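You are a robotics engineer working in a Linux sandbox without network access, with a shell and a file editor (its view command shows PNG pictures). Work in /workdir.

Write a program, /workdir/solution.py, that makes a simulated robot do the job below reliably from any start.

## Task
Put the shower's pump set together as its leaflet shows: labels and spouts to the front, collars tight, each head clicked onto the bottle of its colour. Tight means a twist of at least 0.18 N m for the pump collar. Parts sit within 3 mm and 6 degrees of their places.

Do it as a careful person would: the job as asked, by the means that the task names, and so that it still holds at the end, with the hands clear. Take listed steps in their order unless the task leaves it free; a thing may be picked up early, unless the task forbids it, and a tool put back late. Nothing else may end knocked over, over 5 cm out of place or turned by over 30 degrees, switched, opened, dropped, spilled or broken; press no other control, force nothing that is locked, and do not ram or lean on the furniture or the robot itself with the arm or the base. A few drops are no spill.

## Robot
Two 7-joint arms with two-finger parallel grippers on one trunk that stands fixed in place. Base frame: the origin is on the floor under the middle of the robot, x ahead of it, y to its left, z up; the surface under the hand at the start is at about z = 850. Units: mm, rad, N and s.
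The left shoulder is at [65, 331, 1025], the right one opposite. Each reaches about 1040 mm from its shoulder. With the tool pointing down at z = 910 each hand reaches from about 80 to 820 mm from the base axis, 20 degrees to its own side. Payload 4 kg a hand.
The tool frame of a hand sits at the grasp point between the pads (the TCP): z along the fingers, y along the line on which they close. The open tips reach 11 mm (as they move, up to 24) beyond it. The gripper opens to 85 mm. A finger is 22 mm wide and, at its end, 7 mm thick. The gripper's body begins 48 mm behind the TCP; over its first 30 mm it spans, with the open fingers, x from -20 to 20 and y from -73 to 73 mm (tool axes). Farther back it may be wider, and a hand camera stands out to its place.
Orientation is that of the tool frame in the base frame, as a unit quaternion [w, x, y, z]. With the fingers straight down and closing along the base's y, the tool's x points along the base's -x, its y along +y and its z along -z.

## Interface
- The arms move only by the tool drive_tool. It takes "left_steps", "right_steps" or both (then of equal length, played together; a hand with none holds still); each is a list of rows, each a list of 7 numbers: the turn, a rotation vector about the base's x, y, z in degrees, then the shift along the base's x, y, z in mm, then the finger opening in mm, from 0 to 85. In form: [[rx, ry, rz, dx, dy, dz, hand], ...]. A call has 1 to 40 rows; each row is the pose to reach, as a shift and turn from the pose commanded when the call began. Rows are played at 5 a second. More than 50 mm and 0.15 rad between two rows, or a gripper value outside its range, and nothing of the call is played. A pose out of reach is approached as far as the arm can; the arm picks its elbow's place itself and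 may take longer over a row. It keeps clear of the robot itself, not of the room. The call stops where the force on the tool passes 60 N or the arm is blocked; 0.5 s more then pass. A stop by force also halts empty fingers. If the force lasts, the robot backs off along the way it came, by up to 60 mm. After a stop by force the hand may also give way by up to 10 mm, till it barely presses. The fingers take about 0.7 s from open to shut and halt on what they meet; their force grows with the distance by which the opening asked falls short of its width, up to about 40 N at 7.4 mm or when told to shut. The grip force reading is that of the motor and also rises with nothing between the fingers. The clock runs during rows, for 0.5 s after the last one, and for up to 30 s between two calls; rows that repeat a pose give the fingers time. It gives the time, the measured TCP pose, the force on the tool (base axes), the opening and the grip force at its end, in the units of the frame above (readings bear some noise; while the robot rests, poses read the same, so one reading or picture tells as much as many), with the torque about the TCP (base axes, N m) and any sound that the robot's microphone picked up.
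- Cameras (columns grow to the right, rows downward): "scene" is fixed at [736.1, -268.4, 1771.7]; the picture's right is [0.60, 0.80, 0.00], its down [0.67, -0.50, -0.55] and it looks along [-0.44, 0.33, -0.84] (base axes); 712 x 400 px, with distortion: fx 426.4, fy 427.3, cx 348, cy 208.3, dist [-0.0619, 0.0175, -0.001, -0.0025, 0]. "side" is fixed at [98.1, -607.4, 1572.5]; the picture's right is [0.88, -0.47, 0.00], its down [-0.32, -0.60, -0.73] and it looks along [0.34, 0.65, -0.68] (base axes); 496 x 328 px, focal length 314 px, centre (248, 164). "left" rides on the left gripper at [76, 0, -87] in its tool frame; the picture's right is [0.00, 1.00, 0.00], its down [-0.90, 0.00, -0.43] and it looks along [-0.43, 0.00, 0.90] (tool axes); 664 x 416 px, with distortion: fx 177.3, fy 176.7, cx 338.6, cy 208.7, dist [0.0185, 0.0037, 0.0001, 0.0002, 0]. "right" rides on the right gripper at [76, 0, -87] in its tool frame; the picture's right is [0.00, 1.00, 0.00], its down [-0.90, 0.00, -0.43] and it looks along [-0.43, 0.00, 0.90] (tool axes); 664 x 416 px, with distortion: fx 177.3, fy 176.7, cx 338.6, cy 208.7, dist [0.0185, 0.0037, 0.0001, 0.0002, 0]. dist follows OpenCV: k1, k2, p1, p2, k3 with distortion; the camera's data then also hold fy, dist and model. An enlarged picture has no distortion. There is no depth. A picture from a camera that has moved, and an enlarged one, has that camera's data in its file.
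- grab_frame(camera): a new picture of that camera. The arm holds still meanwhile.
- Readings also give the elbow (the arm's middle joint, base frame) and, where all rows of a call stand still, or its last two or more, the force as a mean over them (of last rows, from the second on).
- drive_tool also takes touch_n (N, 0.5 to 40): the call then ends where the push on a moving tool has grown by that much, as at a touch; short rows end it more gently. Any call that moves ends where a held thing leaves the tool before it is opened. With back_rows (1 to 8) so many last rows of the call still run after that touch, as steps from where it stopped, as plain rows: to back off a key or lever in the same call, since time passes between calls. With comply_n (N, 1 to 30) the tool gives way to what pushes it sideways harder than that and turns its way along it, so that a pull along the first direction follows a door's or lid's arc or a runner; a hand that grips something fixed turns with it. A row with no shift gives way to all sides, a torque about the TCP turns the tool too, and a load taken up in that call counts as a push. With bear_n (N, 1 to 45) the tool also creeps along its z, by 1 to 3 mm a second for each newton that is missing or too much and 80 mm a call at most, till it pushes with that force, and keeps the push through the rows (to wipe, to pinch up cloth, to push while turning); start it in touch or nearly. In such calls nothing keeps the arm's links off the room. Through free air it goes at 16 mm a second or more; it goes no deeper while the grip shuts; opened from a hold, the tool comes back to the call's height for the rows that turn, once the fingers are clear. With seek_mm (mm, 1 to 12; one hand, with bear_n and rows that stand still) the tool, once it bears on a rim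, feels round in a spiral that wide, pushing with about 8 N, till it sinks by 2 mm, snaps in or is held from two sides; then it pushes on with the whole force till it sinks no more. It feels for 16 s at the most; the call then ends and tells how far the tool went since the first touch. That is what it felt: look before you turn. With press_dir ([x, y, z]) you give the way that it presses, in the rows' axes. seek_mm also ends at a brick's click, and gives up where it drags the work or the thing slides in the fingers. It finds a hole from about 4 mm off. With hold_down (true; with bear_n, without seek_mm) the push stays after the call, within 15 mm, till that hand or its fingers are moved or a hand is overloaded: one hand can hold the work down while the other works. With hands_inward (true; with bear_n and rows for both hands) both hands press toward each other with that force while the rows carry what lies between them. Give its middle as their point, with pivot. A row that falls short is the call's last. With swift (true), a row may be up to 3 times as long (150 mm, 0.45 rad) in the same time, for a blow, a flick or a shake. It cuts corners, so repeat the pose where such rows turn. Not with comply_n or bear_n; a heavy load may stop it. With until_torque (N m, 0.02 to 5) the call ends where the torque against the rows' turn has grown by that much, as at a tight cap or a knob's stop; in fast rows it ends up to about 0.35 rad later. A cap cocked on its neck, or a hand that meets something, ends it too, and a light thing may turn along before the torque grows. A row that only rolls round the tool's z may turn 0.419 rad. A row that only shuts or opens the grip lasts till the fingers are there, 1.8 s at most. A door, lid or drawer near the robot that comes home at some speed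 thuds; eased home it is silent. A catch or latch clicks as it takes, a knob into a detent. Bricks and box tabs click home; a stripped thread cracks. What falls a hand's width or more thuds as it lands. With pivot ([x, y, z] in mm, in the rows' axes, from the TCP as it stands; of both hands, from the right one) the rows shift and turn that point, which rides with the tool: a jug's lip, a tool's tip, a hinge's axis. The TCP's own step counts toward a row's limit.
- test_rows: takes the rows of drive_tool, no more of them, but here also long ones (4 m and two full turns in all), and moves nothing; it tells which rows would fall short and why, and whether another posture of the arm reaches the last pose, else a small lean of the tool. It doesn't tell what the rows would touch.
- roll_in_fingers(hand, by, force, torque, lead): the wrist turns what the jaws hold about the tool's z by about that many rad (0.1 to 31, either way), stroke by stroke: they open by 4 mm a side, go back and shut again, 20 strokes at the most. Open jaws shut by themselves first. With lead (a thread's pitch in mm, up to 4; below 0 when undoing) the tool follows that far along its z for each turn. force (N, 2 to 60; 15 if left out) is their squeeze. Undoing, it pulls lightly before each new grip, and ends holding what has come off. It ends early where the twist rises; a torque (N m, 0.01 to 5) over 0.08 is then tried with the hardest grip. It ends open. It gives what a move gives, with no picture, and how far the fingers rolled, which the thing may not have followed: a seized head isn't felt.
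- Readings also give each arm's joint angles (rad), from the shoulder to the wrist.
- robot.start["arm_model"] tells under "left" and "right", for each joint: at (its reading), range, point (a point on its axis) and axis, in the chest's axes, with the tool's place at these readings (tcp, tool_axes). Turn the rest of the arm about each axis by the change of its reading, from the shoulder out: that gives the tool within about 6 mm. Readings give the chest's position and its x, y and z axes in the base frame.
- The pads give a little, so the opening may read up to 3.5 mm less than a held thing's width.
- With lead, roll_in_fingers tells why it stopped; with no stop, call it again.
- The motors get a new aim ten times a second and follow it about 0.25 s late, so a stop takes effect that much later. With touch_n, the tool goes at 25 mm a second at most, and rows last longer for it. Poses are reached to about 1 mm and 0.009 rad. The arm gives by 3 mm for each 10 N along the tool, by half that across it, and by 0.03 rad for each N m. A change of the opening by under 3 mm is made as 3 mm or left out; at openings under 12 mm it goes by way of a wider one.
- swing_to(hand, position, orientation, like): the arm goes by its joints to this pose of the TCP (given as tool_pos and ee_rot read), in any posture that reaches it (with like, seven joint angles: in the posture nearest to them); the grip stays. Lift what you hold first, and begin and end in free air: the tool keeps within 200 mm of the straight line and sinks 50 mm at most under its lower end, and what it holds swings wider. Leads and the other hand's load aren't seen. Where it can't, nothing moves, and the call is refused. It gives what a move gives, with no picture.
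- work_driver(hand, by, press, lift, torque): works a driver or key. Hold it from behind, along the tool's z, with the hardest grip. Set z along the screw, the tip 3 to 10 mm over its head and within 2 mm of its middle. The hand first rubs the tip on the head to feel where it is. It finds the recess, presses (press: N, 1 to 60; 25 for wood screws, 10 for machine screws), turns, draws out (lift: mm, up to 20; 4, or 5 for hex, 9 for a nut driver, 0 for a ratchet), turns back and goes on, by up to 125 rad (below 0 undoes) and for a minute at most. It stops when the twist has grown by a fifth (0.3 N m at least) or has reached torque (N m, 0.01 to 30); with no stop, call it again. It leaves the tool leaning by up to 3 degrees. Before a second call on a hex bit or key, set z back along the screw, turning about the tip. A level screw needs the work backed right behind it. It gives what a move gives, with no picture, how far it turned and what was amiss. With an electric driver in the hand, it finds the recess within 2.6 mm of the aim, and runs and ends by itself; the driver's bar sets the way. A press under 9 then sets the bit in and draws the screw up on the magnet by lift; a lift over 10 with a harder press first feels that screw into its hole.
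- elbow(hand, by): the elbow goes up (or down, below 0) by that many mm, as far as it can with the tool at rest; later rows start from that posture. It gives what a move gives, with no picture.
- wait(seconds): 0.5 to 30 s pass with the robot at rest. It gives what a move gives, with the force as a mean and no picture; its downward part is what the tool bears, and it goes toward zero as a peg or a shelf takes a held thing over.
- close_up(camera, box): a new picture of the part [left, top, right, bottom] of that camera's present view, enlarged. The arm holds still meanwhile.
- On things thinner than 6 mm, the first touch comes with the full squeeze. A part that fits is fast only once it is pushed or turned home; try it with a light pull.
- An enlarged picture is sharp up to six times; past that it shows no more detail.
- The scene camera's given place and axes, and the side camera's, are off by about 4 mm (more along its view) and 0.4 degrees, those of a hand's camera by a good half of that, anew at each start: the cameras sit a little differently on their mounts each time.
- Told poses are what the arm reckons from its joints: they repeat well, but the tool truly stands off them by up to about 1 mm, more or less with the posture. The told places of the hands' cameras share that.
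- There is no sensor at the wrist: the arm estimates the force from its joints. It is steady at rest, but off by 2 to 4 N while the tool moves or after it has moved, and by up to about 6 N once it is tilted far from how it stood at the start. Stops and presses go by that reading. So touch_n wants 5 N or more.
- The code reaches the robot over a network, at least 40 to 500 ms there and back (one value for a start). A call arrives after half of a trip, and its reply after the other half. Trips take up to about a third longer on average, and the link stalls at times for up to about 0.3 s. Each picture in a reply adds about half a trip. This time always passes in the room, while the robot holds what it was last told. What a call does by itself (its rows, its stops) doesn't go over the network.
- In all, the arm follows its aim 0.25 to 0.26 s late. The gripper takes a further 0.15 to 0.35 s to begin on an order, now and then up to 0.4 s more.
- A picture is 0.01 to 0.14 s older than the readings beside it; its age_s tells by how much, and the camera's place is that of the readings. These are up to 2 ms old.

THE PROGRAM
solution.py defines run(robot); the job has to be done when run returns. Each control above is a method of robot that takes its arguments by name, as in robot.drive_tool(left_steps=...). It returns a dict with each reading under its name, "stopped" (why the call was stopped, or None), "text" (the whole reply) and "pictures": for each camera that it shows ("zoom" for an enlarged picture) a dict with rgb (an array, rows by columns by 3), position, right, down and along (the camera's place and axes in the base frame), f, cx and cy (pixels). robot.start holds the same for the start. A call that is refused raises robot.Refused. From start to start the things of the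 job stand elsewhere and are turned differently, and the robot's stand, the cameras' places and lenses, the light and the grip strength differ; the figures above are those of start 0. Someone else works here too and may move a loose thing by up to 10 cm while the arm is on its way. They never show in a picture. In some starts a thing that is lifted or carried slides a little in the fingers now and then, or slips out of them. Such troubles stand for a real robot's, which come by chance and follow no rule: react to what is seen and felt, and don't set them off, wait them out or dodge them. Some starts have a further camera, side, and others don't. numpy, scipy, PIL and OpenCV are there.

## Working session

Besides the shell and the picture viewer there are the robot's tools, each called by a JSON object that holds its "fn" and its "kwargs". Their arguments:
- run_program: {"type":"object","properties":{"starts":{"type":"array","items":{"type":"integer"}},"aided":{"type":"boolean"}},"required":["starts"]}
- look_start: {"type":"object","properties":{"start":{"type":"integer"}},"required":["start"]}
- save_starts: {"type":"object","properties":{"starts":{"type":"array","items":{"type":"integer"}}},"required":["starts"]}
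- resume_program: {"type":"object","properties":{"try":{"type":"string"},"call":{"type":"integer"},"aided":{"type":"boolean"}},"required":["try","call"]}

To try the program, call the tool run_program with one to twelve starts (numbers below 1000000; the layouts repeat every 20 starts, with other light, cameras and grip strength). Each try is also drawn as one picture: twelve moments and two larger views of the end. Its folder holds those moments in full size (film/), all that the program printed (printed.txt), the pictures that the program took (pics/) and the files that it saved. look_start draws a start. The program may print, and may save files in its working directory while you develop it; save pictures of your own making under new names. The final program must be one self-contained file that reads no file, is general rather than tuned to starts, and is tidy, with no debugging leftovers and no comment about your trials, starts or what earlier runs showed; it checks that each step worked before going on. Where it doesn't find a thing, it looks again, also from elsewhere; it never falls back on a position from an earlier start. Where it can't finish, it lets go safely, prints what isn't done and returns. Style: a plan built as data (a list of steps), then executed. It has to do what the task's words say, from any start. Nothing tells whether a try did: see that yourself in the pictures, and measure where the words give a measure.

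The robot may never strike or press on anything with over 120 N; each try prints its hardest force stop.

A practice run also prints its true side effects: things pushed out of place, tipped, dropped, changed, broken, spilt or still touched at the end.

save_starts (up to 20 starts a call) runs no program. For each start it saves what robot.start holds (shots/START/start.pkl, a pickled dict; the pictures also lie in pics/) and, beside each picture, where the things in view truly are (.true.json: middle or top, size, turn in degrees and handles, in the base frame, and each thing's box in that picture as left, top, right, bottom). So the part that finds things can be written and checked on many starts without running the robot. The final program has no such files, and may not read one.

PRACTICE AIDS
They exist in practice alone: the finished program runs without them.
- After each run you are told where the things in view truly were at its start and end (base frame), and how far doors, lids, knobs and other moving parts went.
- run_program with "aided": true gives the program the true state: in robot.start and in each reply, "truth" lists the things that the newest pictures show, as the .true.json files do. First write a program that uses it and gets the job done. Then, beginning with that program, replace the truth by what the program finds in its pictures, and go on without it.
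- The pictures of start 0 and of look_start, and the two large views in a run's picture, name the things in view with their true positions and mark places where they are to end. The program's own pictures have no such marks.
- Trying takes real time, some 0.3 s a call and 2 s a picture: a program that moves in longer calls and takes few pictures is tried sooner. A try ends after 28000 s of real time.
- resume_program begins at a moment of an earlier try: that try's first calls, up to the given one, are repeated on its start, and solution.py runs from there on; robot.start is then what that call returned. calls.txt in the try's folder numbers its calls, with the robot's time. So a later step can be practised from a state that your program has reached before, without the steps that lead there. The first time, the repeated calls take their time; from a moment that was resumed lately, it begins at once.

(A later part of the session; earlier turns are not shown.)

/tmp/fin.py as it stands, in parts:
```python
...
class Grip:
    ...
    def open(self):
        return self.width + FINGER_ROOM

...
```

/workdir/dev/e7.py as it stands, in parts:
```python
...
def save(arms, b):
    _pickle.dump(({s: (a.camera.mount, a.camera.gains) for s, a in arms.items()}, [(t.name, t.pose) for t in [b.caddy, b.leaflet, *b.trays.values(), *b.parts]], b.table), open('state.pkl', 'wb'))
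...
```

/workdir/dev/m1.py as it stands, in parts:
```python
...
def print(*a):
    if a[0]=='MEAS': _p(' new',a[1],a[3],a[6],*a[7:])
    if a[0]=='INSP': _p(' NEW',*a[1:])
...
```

{"fn": "run_program", "kwargs": {"starts": [41,42,44,49,60,63,68,74]}}

```text
start 41: the program ran to its end; ended at 1209 s after 565 calls; force stops 0; side effects: none; picture: runs/038_start41/film.png
truly, at the start (base frame, mm): shower caddy base middle [370.0, 72.0, 872.0], turned -90.0 degrees; pump barrel middle [351.0, 249.0, 910.0], turned -90.0 degrees; pump spring middle [235.0, -147.0, 866.0], turned 173.0 degrees; pump piston middle [217.0, -202.0, 872.0], turned -136.0 degrees; empty shampoo bottle middle [432.0, 340.0, 912.0], turned -90.0 degrees; pump barrel middle [350.0, 311.0, 910.0], turned -90.0 degrees; pump spring middle [320.0, -243.0, 866.0], turned 66.0 degrees; pump piston middle [270.0, -328.0, 877.0], turned 138.0 degrees; empty conditioner bottle middle [432.0, 426.0, 912.0], turned -90.0 degrees; pump barrel middle [351.0, 375.0, 910.0], turned -90.0 degrees; pump spring middle [430.0, -399.0, 861.0], turned -158.0 degrees; pump piston middle [318.0, -347.0, 877.0], turned 26.0 degrees; empty body wash bottle middle [415.0, 255.0, 912.0], turned -164.0 degrees; refill funnel middle [237.0, 147.0, 878.0], turned -36.0 degrees; bottle brush middle [272.0, 360.0, 908.0], turned -90.0 degrees; pump collar middle [364.0, -170.0, 865.0], turned -90.0 degrees
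truly, at the end (base frame, mm): shower caddy base middle [370.0, 72.0, 872.0], turned -90.0 degrees; pump barrel middle [351.0, 249.0, 910.0], turned -90.0 degrees; pump spring middle [395.0, -4.0, 957.0], turned 157.0 degrees; pump piston middle [217.0, -202.0, 872.0], turned -136.0 degrees; empty shampoo bottle middle [423.0, 342.0, 912.0], turned -74.0 degrees; pump barrel middle [394.0, 73.0, 929.0], turned -92.0 degrees; pump spring middle [394.0, 73.0, 957.0], turned 90.0 degrees; pump piston middle [394.0, -3.0, 990.0], turned 141.0 degrees; empty conditioner bottle middle [394.0, 73.0, 925.0], turned -89.0 degrees; pump barrel middle [394.0, -3.0, 929.0], turned -85.0 degrees; pump spring middle [430.0, -399.0, 861.0], turned -158.0 degrees; pump piston middle [394.0, 73.0, 989.0], turned 28.0 degrees; empty body wash bottle middle [394.0, -3.0, 925.0], turned -89.0 degrees; refill funnel middle [336.0, 113.0, 896.0], turned -95.0 degrees; bottle brush middle [336.0, 28.0, 921.0], turned -172.0 degrees; pump collar middle [394.0, 73.0, 981.0], turned 69.0 degrees
#127 Could not yet insert the orange bottle: the orange bottle does not show in the hand.
#131 Could not yet insert the orange bottle: the orange bottle does not show in the hand.
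#135 Could not yet insert the orange bottle: the orange bottle does not show in the hand.
#139 Could not yet insert the orange bottle: the orange bottle does not show in the hand.
#143 Could not yet insert the orange bottle: the orange bottle does not show in the hand.
#147 Could not yet insert the orange bottle: the orange bottle does not show in the hand.
#151 Could not yet insert the orange bottle: the orange bottle does not show in the hand.
#151 Could not insert the orange bottle
#386 Could not yet insert the collar of the blue bottle: the right arm was stopped: stopped in row 6 (right hand): the held thing left the tool; the commanded pose is now the 
#509 Could not yet insert the brush: the left arm was stopped: stopped in row 5 (left hand): the held thing left the tool; the commanded pose is now the measured one.

start 42: the program ran to its end; ended at 1366 s after 592 calls; force stops 0; side effects: none; picture: runs/038_start42/film.png
truly, at the start (base frame, mm): shower caddy base middle [352.0, -48.0, 872.0], turned -18.0 degrees; pump barrel middle [351.0, 197.0, 910.0], turned -89.0 degrees; pump spring middle [313.0, -287.0, 866.0], turned 2.0 degrees; pump piston middle [216.0, -206.0, 872.0], turned -102.0 degrees; empty shampoo bottle middle [430.0, 290.0, 912.0], turned -89.0 degrees; pump barrel middle [349.0, 261.0, 910.0], turned -89.0 degrees; pump spring middle [264.0, -377.0, 866.0], turned 172.0 degrees; pump piston middle [318.0, -405.0, 877.0], turned 153.0 degrees; empty conditioner bottle middle [429.0, 376.0, 912.0], turned -89.0 degrees; pump barrel middle [349.0, 323.0, 910.0], turned -89.0 degrees; pump spring middle [264.0, -287.0, 866.0], turned 82.0 degrees; pump piston middle [406.0, -425.0, 877.0], turned 78.0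 degrees; empty body wash bottle middle [432.0, 204.0, 912.0], turned -89.0 degrees; refill funnel middle [210.0, 298.0, 878.0], turned -69.0 degrees; bottle brush middle [270.0, 307.0, 908.0], turned -89.0 degrees; pump collar middle [364.0, -220.0, 865.0], turned -90.0 degrees
truly, at the end (base frame, mm): shower caddy base middle [352.0, -48.0, 872.0], turned -18.0 degrees; pump barrel middle [432.0, -49.0, 929.0], turned -82.0 degrees; pump spring middle [360.0, -24.0, 957.0], turned -1.0 degrees; pump piston middle [432.0, -49.0, 989.0], turned -99.0 degrees; empty shampoo bottle middle [287.0, -1.0, 925.0], turned -17.0 degrees; pump barrel middle [287.0, -1.0, 929.0], turned -85.0 degrees; pump spring middle [433.0, -49.0, 957.0], turned 160.0 degrees; pump piston middle [287.0, -1.0, 990.0], turned 157.0 degrees; empty conditioner bottle middle [360.0, -25.0, 925.0], turned -17.0 degrees; pump barrel middle [360.0, -25.0, 929.0], turned -91.0 degrees; pump spring middle [286.0, -1.0, 957.0], turned 49.0 degrees; pump piston middle [360.0, -25.0, 990.0], turned 75.0 degrees; empty body wash bottle middle [432.0, -49.0, 925.0], turned -18.0 degrees; refill funnel middle [304.0, -68.0, 896.0], turned -167.0 degrees; bottle brush middle [384.0, -94.0, 921.0], turned -99.0 degrees; pump collar middle [287.0, -1.0, 981.0], turned 73.0 degrees

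start 44: the program ran to its end; ended at 1300 s after 587 calls; force stops 0; side effects: none; picture: runs/038_start44/film.png
truly, at the start (base frame, mm): shower caddy base middle [396.0, -57.0, 872.0], turned -45.0 degrees; pump barrel middle [401.0, 149.0, 910.0], turned -90.0 degrees; pump spring middle [534.0, -337.0, 861.0], turned 41.0 degrees; pump piston middle [314.0, -438.0, 877.0], turned -62.0 degrees; empty shampoo bottle middle [482.0, 240.0, 912.0], turned -90.0 degrees; pump barrel middle [400.0, 212.0, 910.0], turned -90.0 degrees; pump spring middle [456.0, -222.0, 861.0], turned 137.0 degrees; pump piston middle [346.0, -249.0, 877.0], turned -141.0 degrees; empty conditioner bottle middle [482.0, 326.0, 912.0], turned -90.0 degrees; pump barrel middle [401.0, 275.0, 910.0], turned -90.0 degrees; pump spring middle [506.0, -448.0, 866.0], turned -99.0 degrees; pump piston middle [369.0, -425.0, 877.0], turned -55.0 degrees; empty body wash bottle middle [482.0, 154.0, 912.0], turned -90.0 degrees; refill funnel middle [283.0, 163.0, 883.0], turned -15.0 degrees; bottle brush middle [322.0, 260.0, 908.0], turned -90.0 degrees; pump collar middle [413.0, -255.0, 865.0], turned 31.0 degrees
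truly, at the end (base frame, mm): shower caddy base middle [396.0, -57.0, 872.0], turned -45.0 degrees; pump barrel middle [414.0, -40.0, 929.0], turned -90.0 degrees; pump spring middle [415.0, -40.0, 957.0], turned 48.0 degrees; pump piston middle [414.0, -40.0, 989.0], turned -64.0 degrees; empty shampoo bottle middle [360.0, 14.0, 925.0], turned -45.0 degrees; pump barrel middle [360.0, 14.0, 929.0], turned -88.0 degrees; pump spring middle [467.0, -95.0, 957.0], turned 166.0 degrees; pump piston middle [467.0, -94.0, 989.0], turned -143.0 degrees; empty conditioner bottle middle [414.0, -40.0, 925.0], turned -45.0 degrees; pump barrel middle [467.0, -94.0, 929.0], turned -95.0 degrees; pump spring middle [360.0, 14.0, 957.0], turned -125.0 degrees; pump piston middle [360.0, 14.0, 989.0], turned -56.0 degrees; empty body wash bottle middle [467.0, -94.0, 925.0], turned -45.0 degrees; refill funnel middle [344.0, -53.0, 896.0], turned 25.0 degrees; bottle brush middle [403.0, -113.0, 921.0], turned -114.0 degrees; pump collar middle [467.0, -94.0, 981.0], turned 162.0 degrees

start 49: the program ran to its end; ended at 1308 s after 577 calls; force stops 0; side effects: none; picture: runs/038_start49/film.png
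truly, at the start (base frame, mm): shower caddy base middle [381.0, -3.0, 872.0], turned 78.0 degrees; pump barrel middle [351.0, 199.0, 910.0], turned -90.0 degrees; pump spring middle [243.0, -181.0, 861.0], turned 167.0 degrees; pump piston middle [322.0, -389.0, 877.0], turned 67.0 degrees; empty shampoo bottle middle [439.0, 303.0, 912.0], turned 99.0 degrees; pump barrel middle [350.0, 261.0, 910.0], turned -90.0 degrees; pump spring middle [287.0, -346.0, 866.0], turned -35.0 degrees; pump piston middle [216.0, -350.0, 872.0], turned -1.0 degrees; empty conditioner bottle middle [432.0, 376.0, 912.0], turned -90.0 degrees; pump barrel middle [351.0, 324.0, 910.0], turned -90.0 degrees; pump spring middle [461.0, -427.0, 866.0], turned 161.0 degrees; pump piston middle [296.0, -401.0, 877.0], turned -171.0 degrees; empty body wash bottle middle [432.0, 204.0, 912.0], turned -90.0 degrees; refill funnel middle [205.0, 194.0, 878.0], turned -83.0 degrees; bottle brush middle [272.0, 310.0, 908.0], turned -90.0 degrees; pump collar middle [369.0, -243.0, 865.0], turned -88.0 degrees
truly, at the end (base frame, mm): shower caddy base middle [381.0, -3.0, 872.0], turned 78.0 degrees; pump barrel middle [357.0, 2.0, 929.0], turned -90.0 degrees; pump spring middle [373.0, 75.0, 957.0], turned 149.0 degrees; pump piston middle [374.0, 76.0, 989.0], turned 69.0 degrees; empty shampoo bottle middle [342.0, -72.0, 925.0], turned 79.0 degrees; pump barrel middle [342.0, -72.0, 929.0], turned -94.0 degrees; pump spring middle [358.0, 2.0, 957.0], turned -51.0 degrees; pump piston middle [358.0, 2.0, 989.0], turned -3.0 degrees; empty conditioner bottle middle [358.0, 2.0, 925.0], turned 79.0 degrees; pump barrel middle [374.0, 76.0, 929.0], turned -92.0 degrees; pump spring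 middle [341.0, -72.0, 957.0], turned -178.0 degrees; pump piston middle [342.0, -72.0, 989.0], turned -161.0 degrees; empty body wash bottle middle [374.0, 76.0, 925.0], turned 79.0 degrees; refill funnel middle [406.0, -50.0, 896.0], turned -84.0 degrees; bottle brush middle [423.0, 34.0, 921.0], turned -174.0 degrees; pump collar middle [358.0, 2.0, 981.0], turned 109.0 degrees

start 60: the program ran to its end; ended at 1268 s after 595 calls; force stops 0; side effects: none; picture: runs/038_start60/film.png
truly, at the start (base frame, mm): shower caddy base middle [408.0, 68.0, 872.0], turned -96.0 degrees; pump barrel middle [350.0, 302.0, 910.0], turned -89.0 degrees; pump spring middle [404.0, -328.0, 866.0], turned 162.0 degrees; pump piston middle [361.0, -289.0, 877.0], turned -56.0 degrees; empty shampoo bottle middle [431.0, 394.0, 912.0], turned -89.0 degrees; pump barrel middle [349.0, 365.0, 910.0], turned -89.0 degrees; pump spring middle [261.0, -326.0, 866.0], turned -31.0 degrees; pump piston middle [276.0, -167.0, 877.0], turned 28.0 degrees; empty conditioner bottle middle [430.0, 480.0, 912.0], turned -89.0 degrees; pump barrel middle [350.0, 427.0, 910.0], turned -89.0 degrees; pump spring middle [295.0, -106.0, 866.0], turned 29.0 degrees; pump piston middle [215.0, -104.0, 872.0], turned 8.0 degrees; empty body wash bottle middle [432.0, 308.0, 912.0], turned -89.0 degrees; refill funnel middle [286.0, 191.0, 878.0], turned 48.0 degrees; bottle brush middle [271.0, 412.0, 908.0], turned -89.0 degrees; pump collar middle [364.0, -120.0, 865.0], turned -90.0 degrees
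truly, at the end (base frame, mm): shower caddy base middle [408.0, 68.0, 872.0], turned -96.0 degrees; pump barrel middle [432.0, 66.0, 929.0], turned -88.0 degrees; pump spring middle [425.0, -10.0, 957.0], turned -179.0 degrees; pump piston middle [440.0, 142.0, 990.0], turned -57.0 degrees; empty shampoo bottle middle [440.0, 142.0, 925.0], turned -94.0 degrees; pump barrel middle [440.0, 142.0, 929.0], turned -87.0 degrees; pump spring middle [440.0, 141.0, 957.0], turned -22.0 degrees; pump piston middle [432.0, 67.0, 989.0], turned 23.0 degrees; empty conditioner bottle middle [432.0, 66.0, 925.0], turned -94.0 degrees; pump barrel middle [425.0, -10.0, 929.0], turned -88.0 degrees; pump spring middle [431.0, 66.0, 957.0], turned 4.0 degrees; pump piston middle [426.0, -9.0, 990.0], turned 10.0 degrees; empty body wash bottle middle [425.0, -9.0, 925.0], turned -95.0 degrees; refill funnel middle [378.0, 112.0, 896.0], turned 44.0 degrees; bottle brush middle [370.0, 27.0, 921.0], turned -172.0 degrees; pump collar middle [440.0, 142.0, 981.0], turned 33.0 degrees
#344 Could not yet insert the collar of the orange bottle: the collar is no longer where it was.

start 63: the program ran to its end; ended at 1381 s after 660 calls; force stops 0; side effects: none; picture: runs/038_start63/film.png
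truly, at the start (base frame, mm): shower caddy base middle [447.0, 134.0, 872.0], turned -18.0 degrees; pump barrel middle [451.0, 299.0, 910.0], turned -90.0 degrees; pump spring middle [319.0, -79.0, 861.0], turned 146.0 degrees; pump piston middle [374.0, -208.0, 877.0], turned -23.0 degrees; empty shampoo bottle middle [532.0, 390.0, 912.0], turned -90.0 degrees; pump barrel middle [450.0, 361.0, 910.0], turned -90.0 degrees; pump spring middle [585.0, -182.0, 861.0], turned 23.0 degrees; pump piston middle [401.0, -70.0, 872.0], turned -150.0 degrees; empty conditioner bottle middle [532.0, 476.0, 912.0], turned -90.0 degrees; pump barrel middle [451.0, 424.0, 910.0], turned -90.0 degrees; pump spring middle [389.0, -291.0, 866.0], turned 51.0 degrees; pump piston middle [469.0, -311.0, 877.0], turned 33.0 degrees; empty body wash bottle middle [532.0, 304.0, 912.0], turned -90.0 degrees; refill funnel middle [320.0, 370.0, 878.0], turned -114.0 degrees; bottle brush middle [372.0, 410.0, 908.0], turned -90.0 degrees; pump collar middle [464.0, -120.0, 865.0], turned -90.0 degrees
truly, at the end (base frame, mm): shower caddy base middle [447.0, 134.0, 872.0], turned -18.0 degrees; pump barrel middle [527.0, 133.0, 929.0], turned -85.0 degrees; pump spring middle [455.0, 155.0, 957.0], turned 136.0 degrees; pump piston middle [527.0, 133.0, 990.0], turned -20.0 degrees; empty shampoo bottle middle [382.0, 180.0, 925.0], turned -17.0 degrees; pump barrel middle [382.0, 179.0, 929.0], turned -89.0 degrees; pump spring middle [527.0, 134.0, 957.0], turned 14.0 degrees; pump piston middle [455.0, 156.0, 989.0], turned -136.0 degrees; empty conditioner bottle middle [455.0, 156.0, 925.0], turned -17.0 degrees; pump barrel middle [454.0, 156.0, 929.0], turned -87.0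 degrees; pump spring middle [382.0, 179.0, 957.0], turned 37.0 degrees; pump piston middle [382.0, 180.0, 990.0], turned 28.0 degrees; empty body wash bottle middle [527.0, 133.0, 925.0], turned -16.0 degrees; refill funnel middle [399.0, 113.0, 896.0], turned -40.0 degrees; bottle brush middle [479.0, 87.0, 921.0], turned -91.0 degrees; pump collar middle [382.0, 180.0, 981.0], turned 74.0 degrees
#238 Could not yet insert the spring of the blue bottle: the spring is no longer where it was.
#399 Could not yet settle the piston of the blue bottle: the piston is not down in its place.
#408 Could not yet settle the piston of the blue bottle: the piston is not down in its place.

start 68: the program ran to its end; ended at 1283 s after 578 calls; force stops 0; side effects: none; picture: runs/038_start68/film.png
truly, at the start (base frame, mm): shower caddy base middle [378.0, -8.0, 872.0], turned 162.0 degrees; pump barrel middle [401.0, 199.0, 910.0], turned -90.0 degrees; pump spring middle [503.0, -405.0, 866.0], turned 161.0 degrees; pump piston middle [379.0, -398.0, 877.0], turned 42.0 degrees; empty shampoo bottle middle [482.0, 290.0, 912.0], turned -90.0 degrees; pump barrel middle [400.0, 261.0, 910.0], turned -90.0 degrees; pump spring middle [293.0, -364.0, 866.0], turned -59.0 degrees; pump piston middle [379.0, -269.0, 877.0], turned 83.0 degrees; empty conditioner bottle middle [482.0, 376.0, 912.0], turned -90.0 degrees; pump barrel middle [401.0, 325.0, 910.0], turned -90.0 degrees; pump spring middle [533.0, -257.0, 861.0], turned 78.0 degrees; pump piston middle [335.0, -285.0, 877.0], turned -44.0 degrees; empty body wash bottle middle [482.0, 204.0, 912.0], turned -90.0 degrees; refill funnel middle [304.0, 193.0, 883.0], turned 0.0 degrees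; bottle brush middle [322.0, 310.0, 908.0], turned -90.0 degrees; pump collar middle [414.0, -220.0, 865.0], turned -90.0 degrees
truly, at the end (base frame, mm): shower caddy base middle [378.0, -8.0, 872.0], turned 162.0 degrees; pump barrel middle [298.0, -8.0, 929.0], turned -91.0 degrees; pump spring middle [443.0, -55.0, 957.0], turned 170.0 degrees; pump piston middle [443.0, -55.0, 990.0], turned 43.0 degrees; empty shampoo bottle middle [442.0, -55.0, 925.0], turned 163.0 degrees; pump barrel middle [370.0, -31.0, 929.0], turned -90.0 degrees; pump spring middle [370.0, -31.0, 957.0], turned -57.0 degrees; pump piston middle [370.0, -31.0, 989.0], turned 84.0 degrees; empty conditioner bottle middle [370.0, -31.0, 925.0], turned 163.0 degrees; pump barrel middle [443.0, -55.0, 929.0], turned -92.0 degrees; pump spring middle [298.0, -8.0, 957.0], turned 67.0 degrees; pump piston middle [298.0, -7.0, 989.0], turned -41.0 degrees; empty body wash bottle middle [298.0, -7.0, 925.0], turned 163.0 degrees; refill funnel middle [427.0, 10.0, 896.0], turned -101.0 degrees; bottle brush middle [346.0, 37.0, 921.0], turned -94.0 degrees; pump collar middle [442.0, -55.0, 981.0], turned 45.0 degrees

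start 74: the program ran to its end; ended at 1362 s after 598 calls; force stops 0; side effects: none; picture: runs/038_start74/film.png
truly, at the start (base frame, mm): shower caddy base middle [438.0, -10.0, 872.0], turned -78.0 degrees; pump barrel middle [451.0, 199.0, 910.0], turned -90.0 degrees; pump spring middle [484.0, -431.0, 866.0], turned 147.0 degrees; pump piston middle [371.0, -365.0, 877.0], turned -157.0 degrees; empty shampoo bottle middle [532.0, 290.0, 912.0], turned -90.0 degrees; pump barrel middle [450.0, 262.0, 910.0], turned -90.0 degrees; pump spring middle [529.0, -172.0, 861.0], turned -113.0 degrees; pump piston middle [584.0, -191.0, 872.0], turned 126.0 degrees; empty conditioner bottle middle [532.0, 376.0, 912.0], turned -90.0 degrees; pump barrel middle [451.0, 324.0, 910.0], turned -90.0 degrees; pump spring middle [406.0, -408.0, 866.0], turned 14.0 degrees; pump piston middle [495.0, -398.0, 877.0], turned 136.0 degrees; empty body wash bottle middle [532.0, 204.0, 912.0], turned -90.0 degrees; refill funnel middle [317.0, 234.0, 878.0], turned 170.0 degrees; bottle brush middle [372.0, 310.0, 908.0], turned -90.0 degrees; pump collar middle [464.0, -220.0, 865.0], turned -90.0 degrees
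truly, at the end (base frame, mm): shower caddy base middle [438.0, -10.0, 872.0], turned -78.0 degrees; pump barrel middle [478.0, -79.0, 929.0], turned 37.0 degrees; pump spring middle [461.0, -4.0, 957.0], turned 172.0 degrees; pump piston middle [446.0, 70.0, 989.0], turned -178.0 degrees; empty shampoo bottle middle [446.0, 70.0, 925.0], turned -77.0 degrees; pump barrel middle [461.0, -4.0, 929.0], turned -93.0 degrees; pump spring middle [478.0, -79.0, 957.0], turned -78.0 degrees; pump piston middle [478.0, -79.0, 989.0], turned 132.0 degrees; empty conditioner bottle middle [461.0, -5.0, 925.0], turned -77.0 degrees; pump barrel middle [446.0, 70.0, 929.0], turned -85.0 degrees; pump spring middle [446.0, 69.0, 957.0], turned 10.0 degrees; pump piston middle [461.0, -5.0, 989.0], turned 137.0 degrees; empty body wash bottle middle [478.0, -79.0, 925.0], turned -77.0 degrees; refill funnel middle [396.0, 22.0, 896.0], turned 169.0 degrees; bottle brush middle [414.0, -61.0, 921.0], turned -155.0 degrees; pump collar middle [461.0, -5.0, 981.0], turned 77.0 degrees
#174 Could not yet insert the barrel of the blue bottle: the left arm was stopped: stopped in row 6 (left hand): the held thing left the tool; the commanded pose is now the me
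```

```bash
cd /workdir; sed -i "s/('STEP','slide?'/('turned','stray?','STEP','slide?'/" dev/chk.py; sed -n '/^STEP insert the orange bottle/,$p' runs/038_start41/out.txt | head -150 | grep -vE " pic |homed|drive l  t" | sed -E 's/ +/ /g; s/Tz.*op/op/; s/orange bottle//; s/drive l//; s/.touch_n.: //' | cut -c1-150 | head -56
```

```text
STEP insert the  [real 153 cpu 31]
grasp left 0.0 108 [ -0. 0. 124.53] lean [-0. -0.] yaw 90.0
 # 61  {8} t 127.2 [431.7, 339.7, 1020.3] F [1.3, -0.6, 2.8] op 34.9 0.1 j7 0.12 
PICK  [431.74 339.17 855.29] lean [-0.15 0.02] yaw -90.0 moved [ 1.04 -0.33 0.01] 0.81
 # 63  {8} t 130.6 [431.9, 339.5, 980.4] F [1.1, 1.4, 2.2] op 34.9 0.1 j7 0.161 
turned 0.0 0.81
slide? 0.66 0.77
MEAS  hold [-0.02 0.09 -0.14] [0.14 0.39 0. ] base [-0.82 -0.31 -0.17] off [0.73 0.5 0.21] [0.8 0.84 0.87 0.91]
 # 70  {8} t 145.6 [393.6, 148.2, 1022.1] F [-0.2, 0.3, 1.2] op 24.8 19.8 j7 -0.422 
turned 0.3 0.83
slide? 0.73 0.8
MEAS  hold [ 0.32 -0.12 -0.17] [-0.31 -0.03 -0. ] base [-0.18 0.18 -0.16] off [ 1.02 0.46 -0.02] [0.82 0.87 0.82 0.87]
 # 76  {10} t 156.0 [398.0, 143.4, 1017.3] F [0.2, 0.4, 4.1] opped in row 22 (left hand): touch
 # 77  {6} t 157.5 [399.5, 141.9, 1018.4] F [0.6, 0.7, 3.0] opped in row 3 (left hand): touch
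DOWN  [ 7.16 -5.35 25.01]
 # 78  {6} t 159.0 [398.8, 142.8, 1018.2] F [1.0, 0.1, 1.2] opped in row 4 (left hand): touch
DOWN  [ 6.71 -4.7 24.81]
 # 79  {8} t 160.4 [392.8, 147.2, 1021.7] F [1.3, -0.5, -0.7] op 24.8 19.3 j7 -0.424 
turned 7.0 0.48
slide? 0.39 0.52
MEAS  hold [ 0.79 0.02 -0.22] [ 0.31 -0.64 0. ] base [ 0.06 0.01 -0.21] off [ 0.98 0.65 -0. ] [0.34 0.57 0.82 0.86]
 # 87  {10} t 172.8 [398.3, 142.9, 1017.4] F [-0.4, 1.5, 4.7] opped in row 21 (left hand): touch
 # 88  {6} t 174.4 [399.2, 142.3, 1017.8] F [-0.2, 1.2, 3.5] opped in row 4 (left hand): touch
DOWN  [ 5.94 -5.58 24.62]
 # 89  {6} t 176.0 [399.0, 142.2, 1017.3] F [-0.1, 0.7, 0.8] opped in row 4 (left hand): touch
DOWN  [ 5.99 -6.18 24.12]
 # 90  {8} t 177.4 [392.1, 147.5, 1021.3] F [1.3, 0.4, 0.7] op 24.5 17.9 j7 -0.438 
turned 12.0 0.49
slide? 0.33 0.5
MEAS  hold [-0.55 -0.04 -0.77] [-0.04 -2.23 0. ] base [-0.22 -0.21 -0.12] off [ 1.18 0.86 -0.07] [0.44 0.55 0.83 0.87]
 # 99  {10} t 190.9 [395.6, 143.9, 1016.0] F [-1.1, 2.4, 5.3] opped in row 21 (left hand): touch
 # 100  {6} t 192.2 [396.7, 142.5, 1016.6] F [-0.8, 1.5, 1.2] opped in row 3 (left hand): touch
DOWN  [ 3.36 -4.47 24.23]
 # 101  {6} t 193.8 [396.6, 143.5, 1016.6] F [-1.2, 1.8, 2.7] opped in row 4 (left hand): touch
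DOWN  [ 4. -4.21 24.23]
 # 102  {8} t 195.2 [392.9, 145.9, 1020.7] F [2.0, -0.9, -0.6] op 24.5 17.8 j7 -0.475 
turned 11.0 0.47
slide? 0.38 0.48
MEAS  hold [ 0.58 0.07 -0.33] [-0.31 -1.37 0. ] base [ 0.31 0.01 -0.1 ] off [ 0.88 0.92 -0.18] [0.35 0.55 0.84 0.87]
 # 109  {10} t 206.2 [395.6, 141.8, 1016.6] F [-1.1, -0.3, 1.9] opped in row 20 (left hand): touch
 # 110  {6} t 207.8 [395.6, 142.4, 1016.3] F [0.5, 1.7, 1.8] opped in row 4 (left hand): touch
DOWN  [ 2.69 -2.29 24.35]
 # 111  {6} t 209.3 [395.5, 142.6, 1016.3] F [-0.2, 1.7, 1.8] opped in row 4 (left hand): touch
DOWN  [ 2.59 -2.58 24.34]
 # 112  {8} t 210.7 [392.1, 147.2, 1020.1] F [0.9, -0.1, -1.0] op 24.5 17.5 j7 -0.49 
turned 11.1 0.49
slide? 0.37 0.44
MEAS  hold [ 1.11 0.06 -0.84] [-0.55 -1.63 -0. ] base [-0.11 0.07 -0.1 ] off [ 0.99 0.87 -0.21] [0.38 0.53 0.85 0.87]
 # 120  {10} t 222.8 [394.3, 143.8, 1015.4] F [-1.4, 1.6, 3.0] opped in row 21 (left hand): touch
 # 121  {6} t 224.1 [394.9, 143.0, 1015.5] F [-2.2, 3.1, 1.7] opped in row 3 (left hand): touch
DOWN  [ 4.94 -2.87 24.55]
 # 122  {6} t 225.6 [395.2, 143.2, 1015.8] F [-1.7, 3.3, 2.1] opped in row 3 (left hand): touch
DOWN  [ 5.97 -3.41 24.86]
 # 123  {8} t 227.0 [390.9, 146.4, 1019.1] F [0.4, 0.5, -0.4] op 24.0 16.8 j7 -0.532 
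turned 15.5 0.43
slide? 0.29 0.37
```

```bash
cd /workdir; sed -n '/^STEP insert the piston of the blue/,/^STEP insert the collar/p' runs/038_start63/out.txt | grep -E "touch_n': (6|20|40)|bear_n|DOWN|PUSH|INSP|heard" | sed -E 's/ +/ /g; s/Tz.*op/op/' | cut -c1-170
```

```text
 # 373 drive r {'touch_n': 6} t 626.4 [521.3, 132.6, 1032.0] F [2.8, 0.0, 0.7] opped in row 7 (right hand): touch
DOWN piston [ 0.34 -0.13 13.42]
 # 374 drive r {'touch_n': 6} t 627.9 [521.4, 133.2, 1031.7] F [2.5, -0.2, 1.4] opped in row 5 (right hand): touch
DOWN piston [ 0.14 0.07 13.09]
 # 381 drive r {'touch_n': 6} t 634.4 [519.4, 133.2, 1031.4] F [4.1, 1.2, 0.5] opped in row 7 (right hand): touch
DOWN piston [ 0.67 0.29 13.5 ]
 # 382 drive r {'touch_n': 6} t 636.2 [519.4, 133.0, 1029.8] F [3.7, 0.9, -0.3] opped in row 6 (right hand): touch
DOWN piston [ 0.86 0.19 11.92]
 # 383 drive r {'touch_n': 20} t 640.0 [519.7, 133.2, 1021.6] F [4.5, 0.2, 15.4] op 8.4 28.4 j7 -0.735 
PUSH piston [1.06 0.77 3.71]
INSP piston [1.86 1.91 3.52] lean [ 0.1 -0.27] yaw -0.0 0.88
 # 393 drive l {'touch_n': 40} t 660.2 [526.3, 132.4, 1035.2] F [-1.9, 2.3, 1.1] opped in row 33 (left hand): touch
 # 394 drive l {'bear_n': 45} t 664.9 [528.7, 131.2, 1034.2] F [-6.5, 5.4, 43.9] op 0.0 27.2 j7 -0.29 
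INSP piston [ 1.86 0.51 -3.62] lean [-0.17 0.11] yaw -0.0 0.47
 # 402 drive l {'touch_n': 40} t 682.2 [526.3, 132.1, 1035.4] F [1.4, 2.0, 3.6] opped in row 30 (left hand): touch
 # 403 drive l {'bear_n': 45} t 686.8 [527.6, 131.5, 1034.5] F [-5.6, 6.0, 44.2] op 0.0 27.1 j7 -0.297 
INSP piston [ 2.66 0.11 -3.64] lean [-0.28 -0.09] yaw 0.0 0.47
 # 411 drive l {'touch_n': 40} t 704.7 [525.5, 133.0, 1035.1] F [-0.2, 2.1, 1.1] opped in row 32 (left hand): touch
 # 412 drive l {'bear_n': 45} t 709.3 [526.5, 132.2, 1034.2] F [-5.6, 6.3, 45.9] op 0.0 27.4 j7 -0.297 
INSP piston [ 4.4 0.84 -2.2 ] lean [ 0.18 -1.21] yaw -0.0 0.62
```

```bash
cd /workdir; rm -f v/*.png; python - <<'EOF'
from PIL import Image
import glob,numpy as np
f=[glob.glob('runs/038_start41/d0072*')[0],glob.glob('runs/038_start41/d0081*')[0],sorted(glob.glob('runs/038_start63/d039*insp*'))[-1]]; print(f)
a=np.vstack([np.array(Image.open(x).resize((1062,332))) for x in f]); Image.fromarray(a).save('v/a.png')
EOF
```

```text
['runs/038_start41/d0072_meas_orange_bottle.jpg', 'runs/038_start41/d0081_meas_orange_bottle.jpg', 'runs/038_start63/d0399_insp_piston.jpg']
```

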